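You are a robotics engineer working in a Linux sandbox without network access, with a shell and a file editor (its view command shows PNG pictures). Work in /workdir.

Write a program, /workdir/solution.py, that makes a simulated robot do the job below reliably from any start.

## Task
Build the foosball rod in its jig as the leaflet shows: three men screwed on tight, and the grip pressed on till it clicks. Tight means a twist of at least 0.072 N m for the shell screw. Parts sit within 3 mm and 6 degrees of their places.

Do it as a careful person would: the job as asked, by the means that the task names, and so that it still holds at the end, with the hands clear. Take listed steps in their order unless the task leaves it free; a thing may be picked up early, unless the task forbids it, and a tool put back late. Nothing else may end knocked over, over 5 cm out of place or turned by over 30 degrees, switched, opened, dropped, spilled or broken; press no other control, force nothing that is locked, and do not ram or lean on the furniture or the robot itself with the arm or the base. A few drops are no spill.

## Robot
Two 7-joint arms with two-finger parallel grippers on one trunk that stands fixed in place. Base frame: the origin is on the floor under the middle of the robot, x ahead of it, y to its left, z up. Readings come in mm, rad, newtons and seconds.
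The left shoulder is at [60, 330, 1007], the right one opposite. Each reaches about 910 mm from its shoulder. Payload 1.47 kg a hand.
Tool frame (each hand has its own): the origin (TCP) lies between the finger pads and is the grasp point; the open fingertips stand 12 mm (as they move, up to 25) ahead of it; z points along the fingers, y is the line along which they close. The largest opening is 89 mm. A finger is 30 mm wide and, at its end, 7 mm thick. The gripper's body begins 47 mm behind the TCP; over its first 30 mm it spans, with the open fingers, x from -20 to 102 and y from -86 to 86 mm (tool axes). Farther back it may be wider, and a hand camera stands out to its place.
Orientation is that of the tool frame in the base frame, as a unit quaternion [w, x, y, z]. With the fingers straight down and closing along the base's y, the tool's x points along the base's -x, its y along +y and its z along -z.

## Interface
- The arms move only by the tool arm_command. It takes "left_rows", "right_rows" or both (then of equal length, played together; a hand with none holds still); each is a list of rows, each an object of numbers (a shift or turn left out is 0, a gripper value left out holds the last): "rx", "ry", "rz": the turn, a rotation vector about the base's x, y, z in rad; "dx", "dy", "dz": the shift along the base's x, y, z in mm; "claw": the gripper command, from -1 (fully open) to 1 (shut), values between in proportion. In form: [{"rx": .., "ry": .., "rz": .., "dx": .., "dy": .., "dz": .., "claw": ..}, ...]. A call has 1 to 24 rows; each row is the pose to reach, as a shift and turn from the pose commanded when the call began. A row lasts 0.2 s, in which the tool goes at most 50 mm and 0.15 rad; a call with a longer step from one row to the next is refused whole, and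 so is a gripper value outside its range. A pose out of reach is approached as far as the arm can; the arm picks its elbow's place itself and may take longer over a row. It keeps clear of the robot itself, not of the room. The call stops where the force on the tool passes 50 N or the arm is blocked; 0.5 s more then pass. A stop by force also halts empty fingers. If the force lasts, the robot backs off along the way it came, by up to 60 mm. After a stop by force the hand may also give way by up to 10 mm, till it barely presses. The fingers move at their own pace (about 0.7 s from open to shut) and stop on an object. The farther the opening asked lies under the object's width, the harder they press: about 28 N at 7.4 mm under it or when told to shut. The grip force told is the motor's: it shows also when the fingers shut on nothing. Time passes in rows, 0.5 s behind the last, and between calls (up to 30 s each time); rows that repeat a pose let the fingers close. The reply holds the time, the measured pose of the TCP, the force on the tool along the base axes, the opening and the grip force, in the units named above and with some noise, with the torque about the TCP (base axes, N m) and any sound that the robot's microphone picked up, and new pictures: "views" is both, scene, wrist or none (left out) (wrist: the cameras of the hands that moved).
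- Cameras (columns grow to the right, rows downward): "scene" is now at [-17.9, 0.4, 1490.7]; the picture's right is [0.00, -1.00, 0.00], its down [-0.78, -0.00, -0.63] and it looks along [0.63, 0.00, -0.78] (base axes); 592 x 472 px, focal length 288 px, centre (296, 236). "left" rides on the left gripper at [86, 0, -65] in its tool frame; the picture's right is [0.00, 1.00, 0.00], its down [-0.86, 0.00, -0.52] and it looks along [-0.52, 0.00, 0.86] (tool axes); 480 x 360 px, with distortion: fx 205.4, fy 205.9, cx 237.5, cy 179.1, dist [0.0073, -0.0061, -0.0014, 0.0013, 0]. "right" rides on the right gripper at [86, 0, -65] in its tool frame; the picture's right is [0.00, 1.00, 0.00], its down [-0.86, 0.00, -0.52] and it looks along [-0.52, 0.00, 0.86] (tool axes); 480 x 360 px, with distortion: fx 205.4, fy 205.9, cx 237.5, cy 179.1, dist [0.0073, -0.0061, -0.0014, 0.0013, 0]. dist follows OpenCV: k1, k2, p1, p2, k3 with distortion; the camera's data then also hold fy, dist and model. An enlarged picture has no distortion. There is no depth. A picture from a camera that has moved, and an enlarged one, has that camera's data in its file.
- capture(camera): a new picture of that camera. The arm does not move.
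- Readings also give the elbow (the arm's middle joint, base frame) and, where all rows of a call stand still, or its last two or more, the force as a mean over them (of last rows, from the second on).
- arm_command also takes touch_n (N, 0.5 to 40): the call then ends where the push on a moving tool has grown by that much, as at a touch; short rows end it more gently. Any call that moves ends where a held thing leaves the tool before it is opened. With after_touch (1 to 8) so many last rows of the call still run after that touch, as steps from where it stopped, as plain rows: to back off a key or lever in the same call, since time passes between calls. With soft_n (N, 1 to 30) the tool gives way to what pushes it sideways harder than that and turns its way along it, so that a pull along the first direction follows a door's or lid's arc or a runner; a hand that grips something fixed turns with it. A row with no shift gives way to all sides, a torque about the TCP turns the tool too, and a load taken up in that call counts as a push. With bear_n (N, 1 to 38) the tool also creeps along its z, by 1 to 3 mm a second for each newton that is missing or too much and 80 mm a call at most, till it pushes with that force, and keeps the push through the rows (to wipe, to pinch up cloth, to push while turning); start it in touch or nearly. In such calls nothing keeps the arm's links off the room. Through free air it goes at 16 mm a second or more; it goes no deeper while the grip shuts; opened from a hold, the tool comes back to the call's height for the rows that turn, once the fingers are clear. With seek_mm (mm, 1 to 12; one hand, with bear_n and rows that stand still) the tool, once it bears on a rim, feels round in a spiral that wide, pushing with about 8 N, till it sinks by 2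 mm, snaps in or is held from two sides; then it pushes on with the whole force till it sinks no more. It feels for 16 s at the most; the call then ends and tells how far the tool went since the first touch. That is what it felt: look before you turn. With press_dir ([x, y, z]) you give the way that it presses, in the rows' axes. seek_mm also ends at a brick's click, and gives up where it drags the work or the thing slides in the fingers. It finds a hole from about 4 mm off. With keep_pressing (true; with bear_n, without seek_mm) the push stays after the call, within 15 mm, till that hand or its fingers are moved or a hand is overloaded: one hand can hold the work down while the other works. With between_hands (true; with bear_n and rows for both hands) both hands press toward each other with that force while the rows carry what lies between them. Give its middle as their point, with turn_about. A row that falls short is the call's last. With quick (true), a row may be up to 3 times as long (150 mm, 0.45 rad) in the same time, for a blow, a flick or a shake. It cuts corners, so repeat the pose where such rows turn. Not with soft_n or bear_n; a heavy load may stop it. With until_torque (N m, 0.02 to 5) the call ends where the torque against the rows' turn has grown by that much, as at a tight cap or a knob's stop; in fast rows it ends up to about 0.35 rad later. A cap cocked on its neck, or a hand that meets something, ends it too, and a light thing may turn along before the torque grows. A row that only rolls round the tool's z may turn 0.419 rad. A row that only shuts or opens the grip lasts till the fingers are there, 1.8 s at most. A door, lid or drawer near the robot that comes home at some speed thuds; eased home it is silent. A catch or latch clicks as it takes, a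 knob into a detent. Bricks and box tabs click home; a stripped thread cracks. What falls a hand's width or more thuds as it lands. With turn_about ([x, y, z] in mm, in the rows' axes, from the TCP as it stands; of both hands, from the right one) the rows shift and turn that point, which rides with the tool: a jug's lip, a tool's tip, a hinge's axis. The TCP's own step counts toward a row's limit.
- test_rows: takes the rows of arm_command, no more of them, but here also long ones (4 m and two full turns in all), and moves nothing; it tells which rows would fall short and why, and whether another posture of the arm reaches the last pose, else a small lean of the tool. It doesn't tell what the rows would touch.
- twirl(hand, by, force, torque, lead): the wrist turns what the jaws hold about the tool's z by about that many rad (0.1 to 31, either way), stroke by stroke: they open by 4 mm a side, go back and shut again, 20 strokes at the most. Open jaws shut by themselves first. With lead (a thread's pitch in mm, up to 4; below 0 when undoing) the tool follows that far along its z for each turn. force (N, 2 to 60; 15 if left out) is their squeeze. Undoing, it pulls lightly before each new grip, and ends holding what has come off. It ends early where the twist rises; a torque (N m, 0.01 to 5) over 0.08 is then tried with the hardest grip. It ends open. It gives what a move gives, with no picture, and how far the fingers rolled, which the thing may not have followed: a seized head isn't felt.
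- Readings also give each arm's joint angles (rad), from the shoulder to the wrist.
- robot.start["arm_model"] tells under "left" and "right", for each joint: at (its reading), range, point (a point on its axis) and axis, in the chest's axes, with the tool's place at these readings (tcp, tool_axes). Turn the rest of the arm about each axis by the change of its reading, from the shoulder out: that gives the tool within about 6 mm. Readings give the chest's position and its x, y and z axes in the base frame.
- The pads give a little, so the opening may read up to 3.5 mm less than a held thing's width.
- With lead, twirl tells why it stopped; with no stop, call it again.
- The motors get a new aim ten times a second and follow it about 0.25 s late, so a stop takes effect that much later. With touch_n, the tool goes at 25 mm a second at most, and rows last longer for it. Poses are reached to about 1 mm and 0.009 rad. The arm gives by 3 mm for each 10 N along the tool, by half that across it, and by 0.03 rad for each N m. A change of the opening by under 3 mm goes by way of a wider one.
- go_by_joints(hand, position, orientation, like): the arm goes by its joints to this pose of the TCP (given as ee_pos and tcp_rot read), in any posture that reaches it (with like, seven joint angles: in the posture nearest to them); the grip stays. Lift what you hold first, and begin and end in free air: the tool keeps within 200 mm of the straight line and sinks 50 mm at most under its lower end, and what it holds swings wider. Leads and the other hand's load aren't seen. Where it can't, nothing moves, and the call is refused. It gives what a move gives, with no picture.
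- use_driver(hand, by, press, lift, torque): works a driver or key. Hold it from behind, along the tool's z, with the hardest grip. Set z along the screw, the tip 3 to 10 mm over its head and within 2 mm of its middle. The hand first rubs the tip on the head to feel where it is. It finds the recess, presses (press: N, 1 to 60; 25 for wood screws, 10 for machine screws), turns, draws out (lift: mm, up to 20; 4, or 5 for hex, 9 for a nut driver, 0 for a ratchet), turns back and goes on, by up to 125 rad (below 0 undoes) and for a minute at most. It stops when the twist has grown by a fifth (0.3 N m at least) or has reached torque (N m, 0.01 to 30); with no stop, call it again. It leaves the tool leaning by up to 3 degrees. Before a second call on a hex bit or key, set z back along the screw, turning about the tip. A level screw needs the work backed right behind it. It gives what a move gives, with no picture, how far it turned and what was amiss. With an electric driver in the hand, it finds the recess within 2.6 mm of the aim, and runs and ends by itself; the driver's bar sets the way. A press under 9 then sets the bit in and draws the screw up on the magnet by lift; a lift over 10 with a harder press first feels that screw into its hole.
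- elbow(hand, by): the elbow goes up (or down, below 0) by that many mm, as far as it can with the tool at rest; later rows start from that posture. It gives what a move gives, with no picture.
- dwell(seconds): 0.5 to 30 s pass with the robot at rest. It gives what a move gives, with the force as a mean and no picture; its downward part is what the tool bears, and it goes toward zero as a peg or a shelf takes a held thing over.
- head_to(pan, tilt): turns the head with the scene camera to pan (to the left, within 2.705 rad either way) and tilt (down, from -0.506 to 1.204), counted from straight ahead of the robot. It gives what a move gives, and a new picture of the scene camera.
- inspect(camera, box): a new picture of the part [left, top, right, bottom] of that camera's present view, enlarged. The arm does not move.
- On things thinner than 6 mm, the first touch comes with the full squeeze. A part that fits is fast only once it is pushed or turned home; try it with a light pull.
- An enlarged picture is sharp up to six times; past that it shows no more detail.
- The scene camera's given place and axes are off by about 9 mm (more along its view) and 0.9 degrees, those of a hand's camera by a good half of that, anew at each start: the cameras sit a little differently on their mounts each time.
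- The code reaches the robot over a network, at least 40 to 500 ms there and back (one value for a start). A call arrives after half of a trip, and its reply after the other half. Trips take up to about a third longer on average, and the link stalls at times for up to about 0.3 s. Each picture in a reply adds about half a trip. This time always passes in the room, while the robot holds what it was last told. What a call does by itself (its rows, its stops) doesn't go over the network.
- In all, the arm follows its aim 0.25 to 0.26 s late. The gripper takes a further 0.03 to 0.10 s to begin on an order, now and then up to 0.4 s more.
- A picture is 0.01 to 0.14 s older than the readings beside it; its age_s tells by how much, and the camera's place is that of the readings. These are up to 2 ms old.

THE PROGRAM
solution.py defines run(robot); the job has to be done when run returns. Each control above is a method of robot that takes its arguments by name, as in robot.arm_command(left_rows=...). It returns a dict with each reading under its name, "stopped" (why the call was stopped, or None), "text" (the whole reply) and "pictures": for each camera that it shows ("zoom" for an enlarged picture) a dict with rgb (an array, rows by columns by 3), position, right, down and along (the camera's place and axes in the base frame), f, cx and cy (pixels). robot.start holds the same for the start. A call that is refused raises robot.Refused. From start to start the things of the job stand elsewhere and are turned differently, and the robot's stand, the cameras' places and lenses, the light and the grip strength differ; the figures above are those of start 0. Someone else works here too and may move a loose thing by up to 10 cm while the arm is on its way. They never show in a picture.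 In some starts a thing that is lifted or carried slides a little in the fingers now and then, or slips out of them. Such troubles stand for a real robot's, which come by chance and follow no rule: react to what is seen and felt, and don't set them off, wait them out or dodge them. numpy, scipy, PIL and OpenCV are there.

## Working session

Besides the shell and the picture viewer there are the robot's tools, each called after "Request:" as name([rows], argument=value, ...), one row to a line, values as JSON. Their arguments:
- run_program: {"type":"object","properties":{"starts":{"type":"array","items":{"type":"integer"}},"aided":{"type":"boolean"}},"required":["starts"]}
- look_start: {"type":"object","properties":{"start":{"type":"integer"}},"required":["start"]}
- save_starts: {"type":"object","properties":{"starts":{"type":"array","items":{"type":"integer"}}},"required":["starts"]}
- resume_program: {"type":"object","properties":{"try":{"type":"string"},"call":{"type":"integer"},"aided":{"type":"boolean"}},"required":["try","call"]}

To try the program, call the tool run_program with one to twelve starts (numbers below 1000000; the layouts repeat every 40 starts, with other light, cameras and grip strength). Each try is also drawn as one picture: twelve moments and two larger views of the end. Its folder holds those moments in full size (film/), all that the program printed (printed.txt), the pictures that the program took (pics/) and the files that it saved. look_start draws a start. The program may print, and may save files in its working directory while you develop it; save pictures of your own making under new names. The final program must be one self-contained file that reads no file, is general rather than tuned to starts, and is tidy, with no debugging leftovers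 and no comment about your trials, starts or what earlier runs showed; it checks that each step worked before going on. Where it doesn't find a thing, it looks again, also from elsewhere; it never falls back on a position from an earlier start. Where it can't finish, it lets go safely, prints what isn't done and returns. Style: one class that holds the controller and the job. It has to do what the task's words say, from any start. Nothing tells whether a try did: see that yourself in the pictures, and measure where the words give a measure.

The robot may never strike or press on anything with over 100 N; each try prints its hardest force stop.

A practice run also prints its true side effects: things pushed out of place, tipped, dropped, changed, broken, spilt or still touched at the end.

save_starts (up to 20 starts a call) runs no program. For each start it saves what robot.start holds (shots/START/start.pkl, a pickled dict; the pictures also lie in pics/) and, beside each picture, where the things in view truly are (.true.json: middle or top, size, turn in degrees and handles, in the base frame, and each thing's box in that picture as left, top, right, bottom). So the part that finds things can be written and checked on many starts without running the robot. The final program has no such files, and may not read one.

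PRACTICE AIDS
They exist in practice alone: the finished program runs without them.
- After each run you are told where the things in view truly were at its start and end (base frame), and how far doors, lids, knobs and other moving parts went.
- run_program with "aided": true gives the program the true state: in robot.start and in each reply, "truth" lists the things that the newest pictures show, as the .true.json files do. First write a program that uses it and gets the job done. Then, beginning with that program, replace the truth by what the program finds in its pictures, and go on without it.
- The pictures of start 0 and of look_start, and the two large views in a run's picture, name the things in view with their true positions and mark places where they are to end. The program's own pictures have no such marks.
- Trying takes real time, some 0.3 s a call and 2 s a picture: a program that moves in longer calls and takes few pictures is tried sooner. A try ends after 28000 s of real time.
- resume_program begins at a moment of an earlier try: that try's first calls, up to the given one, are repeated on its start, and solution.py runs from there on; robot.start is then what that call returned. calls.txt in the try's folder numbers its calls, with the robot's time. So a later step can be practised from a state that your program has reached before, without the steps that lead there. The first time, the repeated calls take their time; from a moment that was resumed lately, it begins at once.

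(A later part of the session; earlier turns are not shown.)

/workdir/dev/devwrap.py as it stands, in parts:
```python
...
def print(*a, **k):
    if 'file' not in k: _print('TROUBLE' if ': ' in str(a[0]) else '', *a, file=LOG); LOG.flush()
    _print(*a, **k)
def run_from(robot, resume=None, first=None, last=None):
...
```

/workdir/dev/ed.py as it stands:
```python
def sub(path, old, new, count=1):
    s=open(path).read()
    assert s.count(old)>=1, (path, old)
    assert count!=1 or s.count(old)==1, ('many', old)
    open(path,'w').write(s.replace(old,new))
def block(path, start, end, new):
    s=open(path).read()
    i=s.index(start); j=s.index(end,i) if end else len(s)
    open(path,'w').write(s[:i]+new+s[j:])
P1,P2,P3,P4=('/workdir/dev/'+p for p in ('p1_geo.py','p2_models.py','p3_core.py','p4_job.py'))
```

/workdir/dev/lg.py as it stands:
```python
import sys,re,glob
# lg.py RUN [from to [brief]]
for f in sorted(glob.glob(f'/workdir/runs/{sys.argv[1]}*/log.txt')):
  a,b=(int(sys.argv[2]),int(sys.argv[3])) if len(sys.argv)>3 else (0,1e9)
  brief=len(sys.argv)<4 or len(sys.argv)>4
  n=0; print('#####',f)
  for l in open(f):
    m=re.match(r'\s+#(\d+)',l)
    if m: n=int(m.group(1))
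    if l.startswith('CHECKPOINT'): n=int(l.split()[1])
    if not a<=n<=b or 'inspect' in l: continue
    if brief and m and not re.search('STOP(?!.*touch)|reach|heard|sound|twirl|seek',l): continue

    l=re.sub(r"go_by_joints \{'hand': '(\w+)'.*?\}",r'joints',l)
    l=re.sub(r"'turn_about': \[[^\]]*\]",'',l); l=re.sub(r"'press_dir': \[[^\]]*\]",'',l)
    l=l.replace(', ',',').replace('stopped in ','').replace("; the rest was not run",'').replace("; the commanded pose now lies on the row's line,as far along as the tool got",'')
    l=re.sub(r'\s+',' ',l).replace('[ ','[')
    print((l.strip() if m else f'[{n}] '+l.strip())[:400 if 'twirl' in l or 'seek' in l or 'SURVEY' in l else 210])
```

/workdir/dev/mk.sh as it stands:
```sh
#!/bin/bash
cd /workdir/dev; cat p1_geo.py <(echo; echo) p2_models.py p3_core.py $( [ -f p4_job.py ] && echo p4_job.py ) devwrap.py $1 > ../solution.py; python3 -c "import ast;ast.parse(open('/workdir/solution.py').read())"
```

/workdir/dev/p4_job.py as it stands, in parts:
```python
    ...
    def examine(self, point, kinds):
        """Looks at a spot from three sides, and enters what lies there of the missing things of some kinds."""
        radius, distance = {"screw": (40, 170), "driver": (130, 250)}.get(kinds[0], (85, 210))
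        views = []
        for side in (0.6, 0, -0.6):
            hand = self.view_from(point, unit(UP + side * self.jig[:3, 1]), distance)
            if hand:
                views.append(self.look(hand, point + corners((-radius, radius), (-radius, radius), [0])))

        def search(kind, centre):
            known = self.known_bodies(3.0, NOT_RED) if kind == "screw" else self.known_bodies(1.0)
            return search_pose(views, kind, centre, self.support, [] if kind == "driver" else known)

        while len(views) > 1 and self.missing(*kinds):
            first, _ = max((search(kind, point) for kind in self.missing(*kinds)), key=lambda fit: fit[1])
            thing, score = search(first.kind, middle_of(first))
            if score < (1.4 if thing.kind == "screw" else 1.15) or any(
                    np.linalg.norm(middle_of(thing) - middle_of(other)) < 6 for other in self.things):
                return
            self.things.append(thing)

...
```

```bash
cd /workdir; for s in 54 55 56 57; do echo == $s; grep -E "^(DROP|LANDED|TROUBLE|DRAG|CHECKPOINT.*(screw|grip))" runs/042_start$s/log.txt | sed 's/array//g; s/np.float64//g; s/  */ /g' | cut -c1-150; done
```

```text
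== 54
CHECKPOINT 294 == starting the middle screw (real 380 s)
DROP screw from [-20. 0. 37.]
TROUBLE starting the middle screw: the screw's head has not come down on the shell
LANDED screw (([ 2., 1., 29.]), 78.0, 84) mine (([-183., 159., -1.]), -46, 1.0)
TROUBLE starting the middle screw: the screw's head has not come down on the shell
CHECKPOINT 465 == tightening the middle screw (real 872 s)
DROP driver from [-161. -96. 46.]
CHECKPOINT 556 == starting the left screw (real 1047 s)
DRAG screw [19. 20. 14.]
TROUBLE starting the left screw: the screw could not be gripped where it lay
LANDED driver (([-137., -89., -3.]), -89.0, 0) mine (([-139., -51., -3.]), -90, 1.0)
DRAG screw [20. 54. 3.]
TROUBLE starting the left screw: the screw could not be gripped where it lay
DROP screw from [-88. 205. 52.]
TROUBLE starting the left screw: no screw stands in the hole
LANDED screw (([-102., 225., -15.]), 165.0, 84) mine (([-183., 159., -1.]), -46, 1.0)
CHECKPOINT 811 == tightening the left screw (real 1452 s)
DROP driver from [-121. -57. 75.]
TROUBLE tightening the left screw: the screwdriver slipped out of the left hand
LANDED driver (([-174., -67., -7.]), -76.0, 115) mine (([-184., -31., -5.]), -80, (0.86))
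TROUBLE tightening the left screw: the screwdriver has shifted in the fingers
CHECKPOINT 1043 == starting the right screw (real 1733 s)
TROUBLE starting the right screw: no loose screw is to be seen
TROUBLE starting the right screw: no loose screw is to be seen
TROUBLE starting the right screw: no loose screw is to be seen
TROUBLE starting the right screw: no loose screw is to be seen
TROUBLE Not done: starting the right screw; tightening the right screw; putting the screwdriver back; the grip
== 55
TROUBLE the rod: the grip is not where it was
CHECKPOINT 310 == starting the middle screw (real 451 s)
CHECKPOINT 387 == tightening the middle screw (real 917 s)
DROP driver from [-127. -84. 67.]
TROUBLE tightening the middle screw: the screwdriver slipped out of the right hand
LANDED driver (([-131., -89., -3.]), 88.0, 22) mine (([-133., -127., -4.]), 89, (0.91))
CHECKPOINT 470 == starting the left screw (real 1066 s)
CHECKPOINT 547 == tightening the left screw (real 1359 s)
DROP driver from [-162. -96. 44.]
TROUBLE tightening the left screw: the screwdriver slipped out of the right hand
LANDED driver (([-159., -105., -3.]), -112.0, 0) mine (([-144., -69., -4.]), -113, (0.9))
CHECKPOINT 627 == starting the right screw (real 1467 s)
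CHECKPOINT 688 == tightening the right screw (real 1652 s)
DROP driver from [ 1. -249. 180.]
TROUBLE tightening the right screw: the screwdriver slipped out of the right hand
LANDED driver (([-91., -85., 7.]), -139.0, 155) mine (([-63., -60., 16.]), -141, (0.84))
CHECKPOINT 819 == putting the screwdriver back (real 1893 s)
CHECKPOINT 819 == the grip (real 1893 s)
== 56
TROUBLE the middle back shell: the back shell slipped out of the left hand
CHECKPOINT 316 == starting the middle screw (real 415 s)
CHECKPOINT 386 == tightening the middle screw (real 751 s)
DROP driver from [-171. -153. 40.]
TROUBLE tightening the middle screw: the screwdriver slipped out of the right hand
LANDED driver (([-168., -151., -3.]), 86.0, 22) mine (([-172., -190., -4.]), 86, (0.88))
TROUBLE tightening the middle screw: the screwdriver slipped out of the right hand
CHECKPOINT 487 == starting the left screw (real 896 s)
CHECKPOINT 549 == tightening the left screw (real 1168 s)
DROP driver from [-165. -156. 45.]
TROUBLE tightening the left screw: the screwdriver slipped out of the right hand
LANDED driver (([-143., -172., -5.]), -110.0, 79) mine (([-132., -136., -3.]), -113, (0.86))
TROUBLE tightening the left screw: the fingers did not get the screwdriver
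TROUBLE tightening the left screw: the fingers did not get the screwdriver
CHECKPOINT 717 == starting the right screw (real 1373 s)
TROUBLE starting the right screw: no screw stands in the hole
DRAG screw [ 34. -215. 6.]
TROUBLE starting the right screw: the screw could not be gripped where it lay
DROP screw from [ 72. -282. 65.]
TROUBLE starting the right screw: no screw stands in the hole
LANDED screw (([ 73., -276., -15.]), 7.0, 83) mine (([ 72., -273., -14.]), 97, (0.83))
CHECKPOINT 928 == tightening the right screw (real 1799 s)
DROP driver from [ -90. -163. 115.]
TROUBLE tightening the right screw: the screwdriver slipped out of the right hand
LANDED driver (([-165., -125., -3.]), -91.0, 0) mine (([-165., -87., -4.]), -91, (0.87))
TROUBLE tightening the right screw: the screwdriver slipped out of the right hand
CHECKPOINT 1056 == putting the screwdriver back (real 1968 s)
CHECKPOINT 1056 == the grip (real 1968 s)
TROUBLE the grip: the grip slipped out of the right hand
== 57
TROUBLE the middle back shell: the back shell slipped out of the left hand
CHECKPOINT 316 == starting the middle screw (real 516 s)
DROP screw from [-18. 1. 28.]
CHECKPOINT 372 == tightening the middle screw (real 772 s)
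DROP driver from [-103. -17. 100.]
TROUBLE tightening the middle screw: the screwdriver slipped out of the left hand
LANDED driver None mine None
TROUBLE tightening the middle screw: no loose screwdriver is to be seen
TROUBLE tightening the middle screw: no loose screwdriver is to be seen
TROUBLE tightening the middle screw: no loose screwdriver is to be seen
TROUBLE Not done: tightening the middle screw; starting the left screw; tightening the left screw; starting the right screw; tightening the right scre
```

```bash
cd /workdir; grep -E "^SEARCH screw" runs/042_start54/log.txt | awk '{print}' | sed 's/  */ /g; s/\[ /[/g' | grep -E "at \[-(9|10|11|8)[0-9]\. 2[0-4][0-9]" | head -12 | cut -c1-140; python3 - <<'E'
import re
n=0
for l in open('/workdir/runs/042_start54/log.txt'):
    m=re.match(r'\s+#(\d+)',l)
    if m: n=int(m[1])
    if l.startswith('SEARCH') and 680<n<1200: print(n,re.sub(r'\s+',' ',l)[7:62])
E
grep -h "left the tool" runs/04[12]*/log.txt | cut -c1-60
```

```text
SEARCH screw at [-115. 213. 0.] score 1.33 share 0.66 found [-103.1 221. -14.4] x [-0.22 -0.97 0.11] zz 0.99 1s
SEARCH screw at [-103. 221. -14.] score 1.33 share 0.67 found [-103.1 220.9 -14.4] x [-0.22 -0.97 0.11] zz 0.99 1s
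SEARCH screw at [-116. 212. 0.] score 1.38 share 0.74 found [-102.9 221.1 -14.4] x [-0.24 -0.96 0.11] zz 0.99 1s
SEARCH screw at [-103. 221. -14.] score 1.35 share 0.73 found [-102.9 221.1 -14.3] x [-0.23 -0.97 0.11] zz 0.99 1s
SEARCH screw at [-115. 213. 0.] score 1.33 share 0.68 found [-103. 221. -14.4] x [-0.23 -0.97 0.11] zz 0.99 1s
SEARCH screw at [-103. 221. -14.] score 1.34 share 0.7 found [-103. 221. -14.4] x [-0.23 -0.97 0.11] zz 0.99 1s
SEARCH screw at [-115. 213. 0.] score 1.41 share 0.76 found [-103.1 221. -14.5] x [-0.23 -0.97 0.11] zz 0.99 1s
SEARCH screw at [-103. 221. -15.] score 1.4 share 0.76 found [-103.1 221. -14.5] x [-0.23 -0.97 0.11] zz 0.99 1s
SEARCH screw at [-115. 213. 0.] score 1.36 share 0.74 found [-102.8 221. -14.5] x [-0.23 -0.97 0.11] zz 0.99 1s
SEARCH screw at [-103. 221. -14.] score 1.36 share 0.75 found [-102.8 221. -14.5] x [-0.23 -0.97 0.11] zz 0.99 1s
SEARCH screw at [-115. 212. 0.] score 1.31 share 0.7 found [-103. 221. -14.4] x [-0.23 -0.97 0.11] zz 0.99 1s
SEARCH screw at [-103. 221. -14.] score 1.32 share 0.71 found [-103. 221. -14.5] x [-0.24 -0.97 0.11] zz 0.99 1s
697 screw at [-115. 213. 0.] score 1.33 share 0.66 found [-
697 screw at [-103. 221. -14.] score 1.33 share 0.67 found 
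710 screw at [ 32. -354. 0.] score 0.88 share 0.58 found [ 
710 screw at [ 9. -381. 29.] score 0.78 share 0.47 found [ 
722 screw at [ 30. -400. 0.] score 0.74 share 0.44 found [ 
722 screw at [ 4. -423. 18.] score 0.97 share 0.67 found [ 
734 screw at [ -92. -249. 0.] score 0.34 share 0.13 found [
734 screw at [ -90. -249. 4.] score 0.26 share 0.09 found [
745 screw at [-21. 189. 10.] score 0.69 share 0.39 found [ 
745 screw at [ 3. 168. 21.] score 0.65 share 0.2 found [ 4.
835 driver at [-158. 152. 0.] score 0.66 share 0.19 found [
835 driver at [-169. 163. 15.] score 0.62 share 0.18 found 
845 driver at [-193. -15. 0.] score 1.51 share 0.87 found [
845 driver at [-184. -31. -5.] score 1.49 share 0.86 found 
857 screw at [ 32. -359. 0.] score 0.86 share 0.56 found [ 
857 screw at [ 9. -384. 29.] score 0.65 share 0.36 found [ 
868 screw at [-116. 212. 0.] score 1.38 share 0.74 found [-
868 screw at [-103. 221. -14.] score 1.35 share 0.73 found 
881 screw at [ -93. -249. 0.] score 0.28 share 0.11 found [
881 screw at [ -91. -249. 3.] score 0.29 share 0.1 found [ 
892 screw at [-21. 189. 10.] score 0.82 share 0.52 found [-
892 screw at [-20. 190. 20.] score 0.83 share 0.54 found [-
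933 screw at [ 32. -359. 0.] score 0.75 share 0.45 found [ 
933 screw at [ 5. -337. 12.] score 0.79 share 0.49 found [ 
944 screw at [-115. 213. 0.] score 1.33 share 0.68 found [-
944 screw at [-103. 221. -14.] score 1.34 share 0.7 found [
956 screw at [-25. 259. 0.] score 0.88 share 0.43 found [ -
956 screw at [ -5. 258. 3.] score 0.89 share 0.44 found [ 0
966 screw at [-21. 189. 10.] score 0.72 share 0.33 found [ 
966 screw at [ 2. 172. 7.] score 0.79 share 0.49 found [ 6.
1057 screw at [-115. 213. 0.] score 1.41 share 0.76 found [-
1057 screw at [-103. 221. -15.] score 1.4 share 0.76 found [
1070 screw at [ 30. -375. 0.] score 0.78 share 0.48 found [ 
1070 screw at [ 3. -398. 20.] score 0.77 share 0.47 found [ 
1081 screw at [-21. 189. 10.] score 0.72 share 0.42 found [ 
1081 screw at [ 3. 169. 22.] score 0.65 share 0.35 found [ 6
1096 screw at [210. -10. 0.] score 0.64 share 0.34 found [24
1096 screw at [241. -7. 14.] score 0.66 share 0.36 found [25
1108 screw at [ 130. -269. 0.] score 0.64 share 0.34 found [
1108 screw at [ 130. -266. 9.] score 0.67 share 0.37 found [
1120 screw at [131. 260. 0.] score 0.79 share 0.4 found [136
1120 screw at [136. 259. -1.] score 0.77 share 0.43 found [1
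1148 screw at [ 18. 349. 0.] score 0.84 share 0.37 found [ 2
1148 screw at [ 26. 350. 10.] score 0.86 share 0.42 found [ 
1168 screw at [ 32. -371. 0.] score 0.76 share 0.46 found [ 
1168 screw at [ 10. -394. 27.] score 0.66 share 0.36 found [
1179 screw at [-115. 213. 0.] score 1.36 share 0.74 found [-
1179 screw at [-103. 221. -14.] score 1.36 share 0.75 found 
1189 screw at [-21. 189. 10.] score 0.72 share 0.32 found [ 
1189 screw at [ 2. 173. 7.] score 0.76 share 0.31 found [ 2.
   #665 t1561   rx19 [556.1, -277.4, 986.7] F[0.3, -0.1, -0.
   #111 t196   lx1 [591.0, 85.5, 816.9] F[-0.3, 0.5, 0.0] T[
   #389 t540   lx4 [675.7, 20.6, 817.1] F[0.4, -0.7, 0.5] T[
   #383 t823   rx4 [674.7, -79.6, 815.3] F[-0.1, -0.1, -0.3]
   #92 t122   lx3 [593.5, -13.7, 820.6] F[0.1, 0.0, 1.0] T[-
   #731 t1347   rx1 [575.4, -270.7, 844.8] F[0.6, 0.6, -0.3]
   #1000 t1924   rx3 [417.1, -292.9, 834.8] F[-0.9, 0.6, -0.
   #1074 t2027   rx3 [575.9, -599.9, 819.9] F[-0.1, -0.2, -0
   #99 t172   lx3 [592.3, 20.5, 819.3] F[-0.4, 0.7, -0.2] T[
   #368 t788   lx4 [575.0, 19.7, 812.3] F[-0.6, 0.3, 1.0] T[
```

```bash
cd /workdir; python3 - <<'E'
import re,glob,collections
for f in sorted(glob.glob('/workdir/runs/04[12]*/log.txt')):
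    seen=collections.OrderedDict()
    for l in open(f):
        m=re.match(r'SEARCH (\w+) at .* score ([\d.]+) share ([\d.]+) found \[(.*?)\]',l)
        if m and float(m[2])>1.0 and m[1]!='driver':
            k=(m[1],)+tuple(round(float(v)/10)*10 for v in m[4].split()); seen.setdefault(k,[]).append(float(m[2]))
    print(f[14:25],[(k,min(v),max(v)) for k,v in seen.items()])
E
python3 dev/lg.py 042_start54 330 440 b | grep -v "^\[.*SEARCH" | cut -c1-170 | head -50
```

```text
041_start54 [(('back', 0, 510, -10), 1.93, 1.93)]
041_start55 []
041_start56 []
041_start57 [(('screw', 90, -90, 0), 1.93, 2.02), (('back', -10, 70, 10), 1.84, 1.84), (('screw', -20, 240, 0), 1.62, 1.63), (('screw', -30, 240, 0), 1.58, 1.59), (('screw', -80, 320, -10), 1.98, 1.99)]
042_start54 [(('screw', 20, 20, 10), 1.58, 1.64), (('screw', 20, 50, 0), 1.7, 1.75), (('screw', -100, 220, -10), 1.3, 1.41), (('screw', 10, -390, 50), 1.12, 1.12), (('screw', -100, 220, 0), 1.14, 1.16)]
042_start55 [(('grip', -10, -370, 0), 1.83, 1.84)]
042_start56 [(('back', -20, 80, 10), 1.8, 1.8), (('screw', 30, -220, 10), 1.65, 1.67), (('screw', 40, -220, 0), 1.77, 1.77), (('screw', 70, -270, -10), 1.87, 1.89), (('grip', -70, -470, 0), 1.9, 1.9)]
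042_start57 [(('back', -20, 10, 10), 1.83, 1.83)]
##### /workdir/runs/042_start54/log.txt
#333 t454 twirl {'hand': 'left','by': 9.0,'lead': 0.01,'force': 60,'torque': 0.1} lx0 [675.6,20.8,814.8] F[0.2,0.1,0.5] T[-0.01,0.01,0.02] w0.2 g22.7 STOP:the jaws are sh
[338] HEIGHT -1.11
[338] TROUBLE starting the middle screw: the screw's head has not come down on the shell
[343] SURVEY [('driver',-140,-127,1.0),('grip',64,-399,1.0),('screw',-184,254,1.0),('screw',-183,159,1.0)] 7529
[343] LANDED screw (array([2., 1.,29.]),78.0,84) mine (array([-183., 159., -1.]),-46,1.0)
[347] FIT front 0.80 moved [0.51 -0.6 -0.01] [0 0 -3] in jig [0.5 -0.6 13.1]
[350] HEIGHT -5.54
[350] PICK screw left 0.2 at [-184. 254. -1.] to [-19. 0. 17.]
[354] FIT standing screw 0.88 moved [-0.01 -0.06 -1.66] [0 0 0] in jig [-182.2 253.4 -18. ]
[365] FIT shank 0.98 moved [0.17 0.07 0.61] [0 -3 -11] in jig [-19.6 0.7 33.6]
[366] FIT front 0.76 moved [0.1 -0.24 0. ] [0 0 -11] in jig [0.1 -0.2 13.1]
[372] SLID short -0.64 [-18.57 1.05 12.86]
[376] FIT front 0.80 moved [0.48 -0.05 -0.01] [0 0 -11] in jig [0.5 -0.1 13.1]
[379] HEIGHT 4.24
[381] FIT front 0.80 moved [0.64 0.06 -0. ] [0 0 -9] in jig [0.6 0.1 13.1]
[384] HEIGHT 4.73
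#388 t539 twirl {'hand': 'left','by': 18.8,'lead': 0.6} lx0 [675.8,21.6,817.0] F[0.1,0.2,1.5] T[0.0,0.04,0.01] w0.2 g22.3 STOP:the grip shut on nothing fingers rolled: 2.
#389 t540 lx4 [675.7,20.6,817.1] F[0.4,-0.7,0.5] T[0.01,0.01,-0.02] w0.2 g22.2 STOP:row 1 (left hand): the held thing left the tool; the commanded pose is now the measure
#394 t605 twirl {'hand': 'left','by': 18.8,'lead': 0.5} lx0 [674.1,20.2,812.0] F[0.6,-0.4,0.2] T[-0.01,0.0,-0.01] w12.9 g0.2 fingers rolled: 15.551 | strokes: 7
#401 t619 twirl {'hand': 'left','by': 9.0,'lead': 0.01,'force': 60,'torque': 0.1} lx0 [675.4,19.7,815.5] F[-0.2,0.2,0.1] T[-0.03,-0.01,0.01] w0.0 g22.5 STOP:the jaws are 
[406] HEIGHT 0.98
[406] TROUBLE starting the middle screw: the screw's head has not come down on the shell
[433] SURVEY [('driver',-140,-127,1.0),('grip',64,-399,1.0),('screw',-183,159,1.0),('screw',19,20,0.71)] 7529
[435] FIT front 0.86 moved [-0.25 -0.22 0.01] [0 0 -6] in jig [-0.3 -0.2 13.1]
[438] HEIGHT -2.06
[440] FIT front 0.82 moved [0.12 0.04 0.01] [0 0 -4] in jig [0.1 0. 13.1]
```

```bash
cd /workdir/dev; python3 - <<'E'
from ed import *
sub(P4,'(1.4 if thing.kind == "screw" else 1.15)','(1.25 if thing.kind == "screw" else 1.15)')
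E
cat > xfull.py <<'E'
ATTEMPTS = 5
def run(robot):
    run_from(robot)
E
./mk.sh xfull.py; rm -f ../runs/04[12]*/search_*screw.pkl; df -h /workdir | tail -1
```

```text
/dev/vda        252G  8.1G   74G  10% /
```

Request:
run_program(starts=[58,59,60,61,62,63,64,65,66,67,68,69])

```text
start 58: the program ran to its end; ended at 1702 s after 788 calls; force stops 0; side effects: none; picture: runs/043_start58/film.png
truly, at the start (base frame, mm): foosball man back shell middle [539.0, 262.0, 749.0], turned 124.0 degrees; foosball man front shell middle [583.0, -274.0, 746.0], turned -87.0 degrees; foosball man back shell middle [570.0, 426.0, 749.0], turned -70.0 degrees; foosball man front shell middle [559.0, -371.0, 746.0], turned -175.0 degrees; foosball man back shell middle [617.0, 544.0, 749.0], turned 168.0 degrees; foosball man front shell middle [694.0, -431.0, 746.0], turned -106.0 degrees; spare foosball rod middle [814.0, 20.0, 760.0], turned -180.0 degrees; shell screw middle [576.0, 13.0, 753.0], turned -142.0 degrees; shell screw middle [497.0, 74.0, 753.0], turned 65.0 degrees; rod grip middle [729.0, -308.0, 756.0], turned -3.0 degrees; cross screwdriver middle [526.0, -130.0, 755.0], turned 86.0 degrees
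truly, at the end (base frame, mm): foosball man back shell middle [675.0, -170.0, 767.0], turned -90.0 degrees; foosball man front shell middle [675.0, 21.0, 777.0], turned -90.0 degrees; foosball man back shell middle [675.0, 210.0, 767.0], turned -90.0 degrees; foosball man front shell middle [675.0, 210.0, 777.0], turned -90.0 degrees; foosball man back shell middle [675.0, 20.0, 767.0], turned -90.0 degrees; foosball man front shell middle [675.0, -171.0, 777.0], turned -90.0 degrees; spare foosball rod middle [693.0, 20.0, 771.0], turned 180.0 degrees; shell screw middle [674.0, 210.0, 775.0], turned 173.0 degrees; shell screw middle [674.0, 20.0, 775.0], turned -146.0 degrees; rod grip middle [692.0, -425.0, 771.0], turned 1.0 degrees
starting the right screw: the screw has shifted in the fingers
The rod is built.

start 59: the program ran to its end; ended at 1713 s after 841 calls; force stops 0; side effects: none; picture: runs/043_start59/film.png
truly, at the start (base frame, mm): foosball man back shell middle [587.0, 333.0, 749.0], turned -109.0 degrees; foosball man front shell middle [615.0, -266.0, 746.0], turned -71.0 degrees; foosball man back shell middle [762.0, 382.0, 749.0], turned -177.0 degrees; foosball man front shell middle [574.0, -357.0, 746.0], turned -74.0 degrees; foosball man back shell middle [570.0, 473.0, 749.0], turned 37.0 degrees; foosball man front shell middle [565.0, -462.0, 746.0], turned 98.0 degrees; spare foosball rod middle [814.0, 20.0, 760.0], turned -180.0 degrees; shell screw middle [750.0, 471.0, 753.0], turned -86.0 degrees; shell screw middle [520.0, 274.0, 753.0], turned -21.0 degrees; shell screw middle [584.0, 110.0, 753.0], turned -128.0 degrees; rod grip middle [735.0, -384.0, 756.0], turned -37.0 degrees;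 cross screwdriver middle [517.0, -87.0, 755.0], turned 89.0 degrees
truly, at the end (base frame, mm): foosball man back shell middle [675.0, 210.0, 767.0], turned -90.0 degrees; foosball man front shell middle [675.0, 21.0, 777.0], turned -91.0 degrees; foosball man back shell middle [676.0, -170.0, 767.0], turned -90.0 degrees; foosball man front shell middle [676.0, -170.0, 777.0], turned -89.0 degrees; foosball man back shell middle [675.0, 20.0, 767.0], turned -90.0 degrees; foosball man front shell middle [675.0, 210.0, 777.0], turned -90.0 degrees; spare foosball rod middle [693.0, 20.0, 771.0], turned -180.0 degrees; shell screw middle [674.0, 210.0, 775.0], turned -148.0 degrees; shell screw middle [674.0, 20.0, 775.0], turned -96.0 degrees; shell screw middle [674.0, -170.0, 775.0], turned -173.0 degrees; rod grip middle [694.0, -425.0, 771.0], turned 2.0 degrees
tightening the left screw: the screwdriver slipped out of the left hand
tightening the left screw: the screwdriver has shifted in the fingers
The rod is built.

start 60: the program ran to its end; ended at 1335 s after 634 calls; force stops 0; side effects: none; picture: runs/043_start60/film.png
truly, at the start (base frame, mm): foosball man back shell middle [470.0, 253.0, 749.0], turned 109.0 degrees; foosball man front shell middle [514.0, -342.0, 746.0], turned -83.0 degrees; foosball man back shell middle [481.0, 332.0, 749.0], turned -92.0 degrees; foosball man front shell middle [516.0, -405.0, 746.0], turned -85.0 degrees; foosball man back shell middle [504.0, 462.0, 749.0], turned 139.0 degrees; foosball man front shell middle [533.0, -526.0, 746.0], turned -115.0 degrees; spare foosball rod middle [714.0, -30.0, 760.0], turned 180.0 degrees; shell screw middle [437.0, 373.0, 753.0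], turned -123.0 degrees; shell screw middle [391.0, -203.0, 753.0], turned 55.0 degrees; shell screw middle [760.0, 221.0, 753.0], turned -5.0 degrees; rod grip middle [653.0, -404.0, 756.0], turned -15.0 degrees; cross screwdriver middle [441.0, -97.0, 755.0], turned 87.0 degrees
truly, at the end (base frame, mm): foosball man back shell middle [575.0, -220.0, 767.0], turned -90.0 degrees; foosball man front shell middle [575.0, -30.0, 777.0], turned -90.0 degrees; foosball man back shell middle [575.0, 160.0, 767.0], turned -90.0 degrees; foosball man front shell middle [575.0, 159.0, 777.0], turned -90.0 degrees; foosball man back shell middle [575.0, -30.0, 767.0], turned -90.0 degrees; foosball man front shell middle [575.0, -220.0, 777.0], turned -90.0 degrees; spare foosball rod middle [593.0, -30.0, 771.0], turned 180.0 degrees; shell screw middle [574.0, 160.0, 775.0], turned 162.0 degrees; shell screw middle [573.0, -220.0, 775.0], turned -84.0 degrees; rod grip middle [592.0, -475.0, 771.0], turned 160.0 degrees
The rod is built.

start 61: the program ran to its end; ended at 315 s after 173 calls; force stops 0; side effects: none; picture: runs/043_start61/film.png
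truly, at the start (base frame, mm): foosball man back shell middle [492.0, 119.0, 749.0], turned -137.0 degrees; foosball man front shell middle [550.0, -436.0, 746.0], turned -97.0 degrees; foosball man back shell middle [536.0, 258.0, 749.0], turned -81.0 degrees; foosball man front shell middle [619.0, -529.0, 746.0], turned 117.0 degrees; foosball man back shell middle [549.0, 420.0, 749.0], turned 132.0 degrees; foosball man front shell middle [631.0, -652.0, 746.0], turned 16.0 degrees; spare foosball rod middle [764.0, -130.0, 760.0], turned 180.0 degrees; shell screw middle [457.0, -168.0, 753.0], turned 68.0 degrees; shell screw middle [458.0, -260.0, 753.0], turned 17.0 degrees; shell screw middle [453.0, 0.0, 753.0], turned -75.0 degrees; rod grip middle [816.0, -374.0, 756.0], turned -27.0 degrees; cross screwdriver middle [511.0, -217.0, 755.0], turned 89.0 degrees
truly, at the end (base frame, mm): foosball man back shell middle [626.0, -111.0, 766.0], turned 78.0 degrees; foosball man front shell middle [550.0, -436.0, 746.0], turned -97.0 degrees; foosball man back shell middle [626.0, 60.0, 767.0], turned -90.0 degrees; foosball man front shell middle [619.0, -529.0, 746.0], turned 117.0 degrees; foosball man back shell middle [549.0, 420.0, 749.0], turned 132.0 degrees; foosball man front shell middle [631.0, -652.0, 746.0], turned 16.0 degrees; spare foosball rod middle [764.0, -130.0, 760.0], turned 180.0 degrees; shell screw middle [457.0, -168.0, 753.0], turned 68.0 degrees; shell screw middle [458.0, -260.0, 753.0], turned 17.0 degrees; shell screw middle [453.0, 0.0, 753.0], turned -75.0 degrees; rod grip middle [816.0, -374.0, 756.0], turned -27.0 degrees
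the middle back shell: the back shell slipped out of the right hand
the middle back shell: the back shell could not be gripped where it lay
the middle back shell: the back shell could not be gripped where it lay
the middle back shell: the back shell could not be gripped where it lay
the middle back shell: the back shell could not be gripped where it lay
Not done: the middle back shell; the right back shell; the rod; the right front shell; the middle front shell; the left front shell; starting the middle screw; tightening the middle screw; starting the left screw; tightening the left screw; starting the right screw; tightening the right screw; putting the screwdriver back; the grip

start 62: the program ran to its end; ended at 1905 s after 733 calls; force stops 0; side effects: none; picture: runs/043_start62/film.png
truly, at the start (base frame, mm): foosball man back shell middle [414.0, 166.0, 749.0], turned -57.0 degrees; foosball man front shell middle [593.0, -496.0, 746.0], turned 19.0 degrees; foosball man back shell middle [430.0, 272.0, 749.0], turned 97.0 degrees; foosball man front shell middle [417.0, -469.0, 746.0], turned -161.0 degrees; foosball man back shell middle [528.0, 389.0, 749.0], turned -104.0 degrees; foosball man front shell middle [460.0, -627.0, 746.0], turned 24.0 degrees; spare foosball rod middle [664.0, -130.0, 760.0], turned 180.0 degrees; shell screw middle [362.0, 69.0, 753.0], turned 165.0 degrees; shell screw middle [618.0, -183.0, 753.0], turned -88.0 degrees; shell screw middle [373.0, -39.0, 753.0], turned 45.0 degrees; rod grip middle [517.0, -469.0, 756.0], turned -15.0 degrees; cross screwdriver middle [396.0, -213.0, 755.0], turned 97.0 degrees; leaflet middle [848.0, -204.0, 873.0], turned -82.0 degrees
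truly, at the end (base frame, mm): foosball man back shell middle [525.0, 59.0, 767.0], turned -90.0 degrees; foosball man front shell middle [525.0, 60.0, 777.0], turned -90.0 degrees; foosball man back shell middle [525.0, -130.0, 767.0], turned -90.0 degrees; foosball man front shell middle [525.0, -320.0, 777.0], turned -89.0 degrees; foosball man back shell middle [525.0, -320.0, 767.0], turned -90.0 degrees; foosball man front shell middle [525.0, -130.0, 777.0], turned -90.0 degrees; spare foosball rod middle [543.0, -130.0, 771.0], turned 180.0 degrees; shell screw middle [524.0, -130.0, 775.0], turned -78.0 degrees; shell screw middle [524.0, -320.0, 775.0], turned 52.0 degrees; shell screw middle [524.0, 59.0, 775.0], turned 9.0 degrees; rod grip middle [542.0, -575.0, 771.0], turned 177.0 degrees
the middle back shell: the back shell slipped out of the right hand
the middle back shell: the back shell slipped out of the right hand
The rod is built.

start 63: the program ran to its end; ended at 1617 s after 747 calls; force stops 0; side effects: none; picture: runs/043_start63/film.png
truly, at the start (base frame, mm): foosball man back shell middle [489.0, 419.0, 749.0], turned 116.0 degrees; foosball man front shell middle [512.0, -388.0, 746.0], turned -93.0 degrees; foosball man back shell middle [509.0, 278.0, 749.0], turned -83.0 degrees; foosball man front shell middle [559.0, -456.0, 746.0], turned -77.0 degrees; foosball man back shell middle [582.0, 389.0, 749.0], turned 178.0 degrees; foosball man front shell middle [558.0, -568.0, 746.0], turned 16.0 degrees; spare foosball rod middle [764.0, -80.0, 760.0], turned -180.0 degrees; shell screw middle [578.0, 218.0, 753.0], turned 29.0 degrees; shell screw middle [703.0, 232.0, 753.0], turned -124.0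 degrees; shell screw middle [511.0, 129.0, 753.0], turned 104.0 degrees; rod grip middle [689.0, -477.0, 756.0], turned -3.0 degrees; cross screwdriver middle [480.0, -221.0, 755.0], turned 91.0 degrees
truly, at the end (base frame, mm): foosball man back shell middle [625.0, -80.0, 767.0], turned -90.0 degrees; foosball man front shell middle [625.0, -270.0, 777.0], turned -90.0 degrees; foosball man back shell middle [625.0, 110.0, 767.0], turned -90.0 degrees; foosball man front shell middle [625.0, -80.0, 777.0], turned -90.0 degrees; foosball man back shell middle [625.0, -270.0, 767.0], turned -90.0 degrees; foosball man front shell middle [625.0, 110.0, 777.0], turned -90.0 degrees; spare foosball rod middle [643.0, -80.0, 771.0], turned 180.0 degrees; shell screw middle [624.0, -80.0, 775.0], turned 36.0 degrees; rod grip middle [641.0, -525.0, 771.0], turned 179.0 degrees
the left back shell: the back shell is not where it was
the middle back shell: the back shell slipped out of the right hand
The rod is built.

start 64: the program ran to its end; ended at 1590 s after 685 calls; force stops 0; side effects: none; picture: runs/043_start64/film.png
truly, at the start (base frame, mm): foosball man back shell middle [466.0, 250.0, 749.0], turned 4.0 degrees; foosball man front shell middle [523.0, -316.0, 746.0], turned -92.0 degrees; foosball man back shell middle [524.0, 292.0, 749.0], turned 6.0 degrees; foosball man front shell middle [513.0, -402.0, 746.0], turned -116.0 degrees; foosball man back shell middle [566.0, 498.0, 749.0], turned -174.0 degrees; foosball man front shell middle [602.0, -579.0, 746.0], turned -134.0 degrees; spare foosball rod middle [764.0, -30.0, 760.0], turned -180.0 degrees; shell screw middle [518.0, 197.0, 753.0], turned 15.0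 degrees; shell screw middle [493.0, 443.0, 753.0], turned 162.0 degrees; shell screw middle [711.0, 267.0, 753.0], turned -162.0 degrees; rod grip middle [702.0, -416.0, 756.0], turned -1.0 degrees; cross screwdriver middle [490.0, -119.0, 755.0], turned 98.0 degrees
truly, at the end (base frame, mm): foosball man back shell middle [625.0, -220.0, 767.0], turned -90.0 degrees; foosball man front shell middle [625.0, -220.0, 777.0], turned -90.0 degrees; foosball man back shell middle [626.0, 160.0, 767.0], turned -90.0 degrees; foosball man front shell middle [625.0, -31.0, 777.0], turned -90.0 degrees; foosball man back shell middle [625.0, -30.0, 767.0], turned -90.0 degrees; foosball man front shell middle [625.0, 160.0, 777.0], turned -91.0 degrees; spare foosball rod middle [643.0, -30.0, 771.0], turned 180.0 degrees; shell screw middle [624.0, 160.0, 775.0], turned 121.0 degrees; shell screw middle [624.0, -30.0, 775.0], turned 75.0 degrees; shell screw middle [624.0, -220.0, 775.0], turned 165.0 degrees; rod grip middle [642.0, -475.0, 771.0], turned 130.0 degrees
The rod is built.

start 65: the program ran to its end; ended at 1576 s after 737 calls; force stops 0; side effects: none; picture: runs/043_start65/film.png
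truly, at the start (base frame, mm): foosball man back shell middle [460.0, 331.0, 749.0], turned -29.0 degrees; foosball man front shell middle [520.0, -236.0, 746.0], turned -102.0 degrees; foosball man back shell middle [475.0, 426.0, 749.0], turned -89.0 degrees; foosball man front shell middle [543.0, -480.0, 746.0], turned -100.0 degrees; foosball man back shell middle [478.0, 555.0, 749.0], turned 138.0 degrees; foosball man front shell middle [479.0, -389.0, 746.0], turned -81.0 degrees; spare foosball rod middle [714.0, 70.0, 760.0], turned 180.0 degrees; shell screw middle [436.0, 98.0, 753.0], turned -90.0 degrees; shell screw middle [486.0, 467.0, 753.0], turned 99.0 degrees; shell screw middle [677.0, 43.0, 753.0], turned 156.0 degrees; rod grip middle [583.0, -338.0, 756.0], turned -13.0 degrees; cross screwdriver middle [446.0, -31.0, 755.0], turned 88.0 degrees
truly, at the end (base frame, mm): foosball man back shell middle [576.0, 260.0, 767.0], turned -90.0 degrees; foosball man front shell middle [576.0, 261.0, 777.0], turned -90.0 degrees; foosball man back shell middle [575.0, 70.0, 767.0], turned -90.0 degrees; foosball man front shell middle [575.0, -121.0, 777.0], turned -89.0 degrees; foosball man back shell middle [575.0, -121.0, 767.0], turned -90.0 degrees; foosball man front shell middle [575.0, 70.0, 777.0], turned -90.0 degrees; spare foosball rod middle [593.0, 70.0, 771.0], turned 180.0 degrees; shell screw middle [574.0, 70.0, 775.0], turned 30.0 degrees; shell screw middle [574.0, 260.0, 775.0], turned 35.0 degrees; shell screw middle [573.0, -121.0, 775.0], turned 70.0 degrees; rod grip middle [591.0, -375.0, 771.0], turned 1.0 degrees
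The rod is built.

start 66: the program ran to its end; ended at 1613 s after 792 calls; force stops 0; side effects: none; picture: runs/043_start66/film.png
truly, at the start (base frame, mm): foosball man back shell middle [416.0, 150.0, 749.0], turned -63.0 degrees; foosball man front shell middle [405.0, -438.0, 746.0], turned -92.0 degrees; foosball man back shell middle [431.0, 232.0, 749.0], turned -92.0 degrees; foosball man front shell middle [537.0, -504.0, 746.0], turned 1.0 degrees; foosball man back shell middle [460.0, 343.0, 749.0], turned 38.0 degrees; foosball man front shell middle [500.0, -664.0, 746.0], turned -79.0 degrees; spare foosball rod middle [664.0, -130.0, 760.0], turned 180.0 degrees; shell screw middle [368.0, 85.0, 753.0], turned 30.0 degrees; shell screw middle [376.0, -13.0, 753.0], turned 175.0 degrees; shell screw middle [717.0, -125.0, 753.0], turned 20.0 degrees; rod grip middle [608.0, -533.0, 756.0], turned -17.0 degrees; cross screwdriver middle [390.0, -204.0, 755.0], turned 99.0 degrees
truly, at the end (base frame, mm): foosball man back shell middle [525.0, -130.0, 767.0], turned -90.0 degrees; foosball man front shell middle [525.0, -320.0, 777.0], turned -90.0 degrees; foosball man back shell middle [526.0, 59.0, 767.0], turned -90.0 degrees; foosball man front shell middle [525.0, -130.0, 777.0], turned -90.0 degrees; foosball man back shell middle [525.0, -320.0, 767.0], turned -90.0 degrees; foosball man front shell middle [526.0, 59.0, 777.0], turned -90.0 degrees; spare foosball rod middle [543.0, -130.0, 771.0], turned 180.0 degrees; shell screw middle [524.0, 59.0, 775.0], turned -4.0 degrees; shell screw middle [524.0, -320.0, 775.0], turned 91.0 degrees; shell screw middle [524.0, -130.0, 775.0], turned 58.0 degrees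; rod grip middle [542.0, -575.0, 771.0], turned 1.0 degrees
starting the middle screw: the fingers landed on something at the screw
The rod is built.

start 67: the program ran to its end; ended at 1781 s after 802 calls; force stops 0; side effects: none; picture: runs/043_start67/film.png
truly, at the start (base frame, mm): foosball man back shell middle [572.0, 211.0, 749.0], turned -88.0 degrees; foosball man front shell middle [711.0, -407.0, 746.0], turned -74.0 degrees; foosball man back shell middle [587.0, 269.0, 749.0], turned -86.0 degrees; foosball man front shell middle [564.0, -436.0, 746.0], turned -51.0 degrees; foosball man back shell middle [629.0, 395.0, 749.0], turned 177.0 degrees; foosball man front shell middle [722.0, -585.0, 746.0], turned -1.0 degrees; spare foosball rod middle [814.0, -80.0, 760.0], turned 180.0 degrees; shell screw middle [496.0, 148.0, 753.0], turned 106.0 degrees; shell screw middle [512.0, 62.0, 753.0], turned -93.0 degrees; shell screw middle [563.0, 99.0, 753.0], turned 80.0 degrees; rod grip middle [885.0, -336.0, 756.0], turned -14.0 degrees; cross screwdriver middle [534.0, -208.0, 755.0], turned 81.0 degrees
truly, at the end (base frame, mm): foosball man back shell middle [675.0, -80.0, 767.0], turned -90.0 degrees; foosball man front shell middle [675.0, -270.0, 777.0], turned -90.0 degrees; foosball man back shell middle [675.0, 110.0, 767.0], turned -90.0 degrees; foosball man front shell middle [675.0, -80.0, 777.0], turned -91.0 degrees; foosball man back shell middle [675.0, -270.0, 767.0], turned -90.0 degrees; foosball man front shell middle [675.0, 111.0, 777.0], turned -90.0 degrees; spare foosball rod middle [692.0, -80.0, 771.0], turned 180.0 degrees; shell screw middle [674.0, -80.0, 775.0], turned 28.0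 degrees; shell screw middle [674.0, 110.0, 775.0], turned -171.0 degrees; rod grip middle [885.0, -336.0, 756.0], turned -14.0 degrees
the rod: the front shell slipped out of the right hand
the grip: the grip could not be gripped where it lay
the grip: the grip could not be gripped where it lay
the grip: the grip could not be gripped where it lay
the grip: the grip could not be gripped where it lay
the grip: the grip could not be gripped where it lay
Not done: the grip

start 68: the program ran to its end; ended at 1506 s after 648 calls; force stops 0; side effects: none; picture: runs/043_start68/film.png
truly, at the start (base frame, mm): foosball man back shell middle [419.0, 528.0, 749.0], turned 67.0 degrees; foosball man front shell middle [504.0, -329.0, 746.0], turned -165.0 degrees; foosball man back shell middle [407.0, 353.0, 749.0], turned -94.0 degrees; foosball man front shell middle [477.0, -490.0, 746.0], turned 93.0 degrees; foosball man back shell middle [433.0, 430.0, 749.0], turned -79.0 degrees; foosball man front shell middle [392.0, -346.0, 746.0], turned 155.0 degrees; spare foosball rod middle [664.0, 20.0, 760.0], turned 180.0 degrees; shell screw middle [405.0, 244.0, 753.0], turned 84.0 degrees; shell screw middle [420.0, 22.0, 753.0], turned 122.0 degrees; shell screw middle [623.0, 346.0, 753.0], turned -157.0 degrees; rod grip middle [616.0, -370.0, 756.0], turned -19.0 degrees; cross screwdriver middle [362.0, -91.0, 755.0], turned 89.0 degrees
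truly, at the end (base frame, mm): foosball man back shell middle [526.0, -170.0, 767.0], turned -90.0 degrees; foosball man front shell middle [525.0, 20.0, 777.0], turned -90.0 degrees; foosball man back shell middle [526.0, 20.0, 767.0], turned -90.0 degrees; foosball man front shell middle [525.0, 210.0, 777.0], turned -91.0 degrees; foosball man back shell middle [526.0, 210.0, 767.0], turned -91.0 degrees; foosball man front shell middle [526.0, -170.0, 777.0], turned -90.0 degrees; spare foosball rod middle [543.0, 20.0, 771.0], turned -180.0 degrees; shell screw middle [524.0, -170.0, 775.0], turned -17.0 degrees; shell screw middle [524.0, 210.0, 775.0], turned 126.0 degrees; shell screw middle [524.0, 20.0, 775.0], turned 111.0 degrees; rod grip middle [544.0, -425.0, 771.0], turned 2.0 degrees
The rod is built.

start 69: the program ran to its end; ended at 1404 s after 648 calls; force stops 0; side effects: none; picture: runs/043_start69/film.png
truly, at the start (base frame, mm): foosball man back shell middle [517.0, 356.0, 749.0], turned -90.0 degrees; foosball man front shell middle [661.0, -217.0, 746.0], turned -95.0 degrees; foosball man back shell middle [508.0, 428.0, 749.0], turned -84.0 degrees; foosball man front shell middle [536.0, -297.0, 746.0], turned 11.0 degrees; foosball man back shell middle [542.0, 570.0, 749.0], turned -18.0 degrees; foosball man front shell middle [651.0, -411.0, 746.0], turned -75.0 degrees; spare foosball rod middle [764.0, 70.0, 760.0], turned 180.0 degrees; shell screw middle [513.0, 269.0, 753.0], turned 49.0 degrees; shell screw middle [514.0, 146.0, 753.0], turned 34.0 degrees; shell screw middle [462.0, 32.0, 753.0], turned 110.0 degrees; rod grip middle [703.0, -305.0, 756.0], turned -21.0 degrees; cross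 screwdriver middle [510.0, -17.0, 755.0], turned 92.0 degrees
truly, at the end (base frame, mm): foosball man back shell middle [625.0, 260.0, 767.0], turned -91.0 degrees; foosball man front shell middle [625.0, -121.0, 777.0], turned -90.0 degrees; foosball man back shell middle [625.0, 70.0, 767.0], turned -90.0 degrees; foosball man front shell middle [625.0, 70.0, 777.0], turned -90.0 degrees; foosball man back shell middle [625.0, -121.0, 767.0], turned -90.0 degrees; foosball man front shell middle [625.0, 261.0, 777.0], turned -91.0 degrees; spare foosball rod middle [643.0, 70.0, 771.0], turned 180.0 degrees; shell screw middle [623.0, -121.0, 775.0], turned -70.0 degrees; shell screw middle [624.0, 260.0, 775.0], turned -162.0 degrees; shell screw middle [624.0, 70.0, 775.0], turned 74.0 degrees; rod grip middle [642.0, -375.0, 771.0], turned 178.0 degrees
The rod is built.
```

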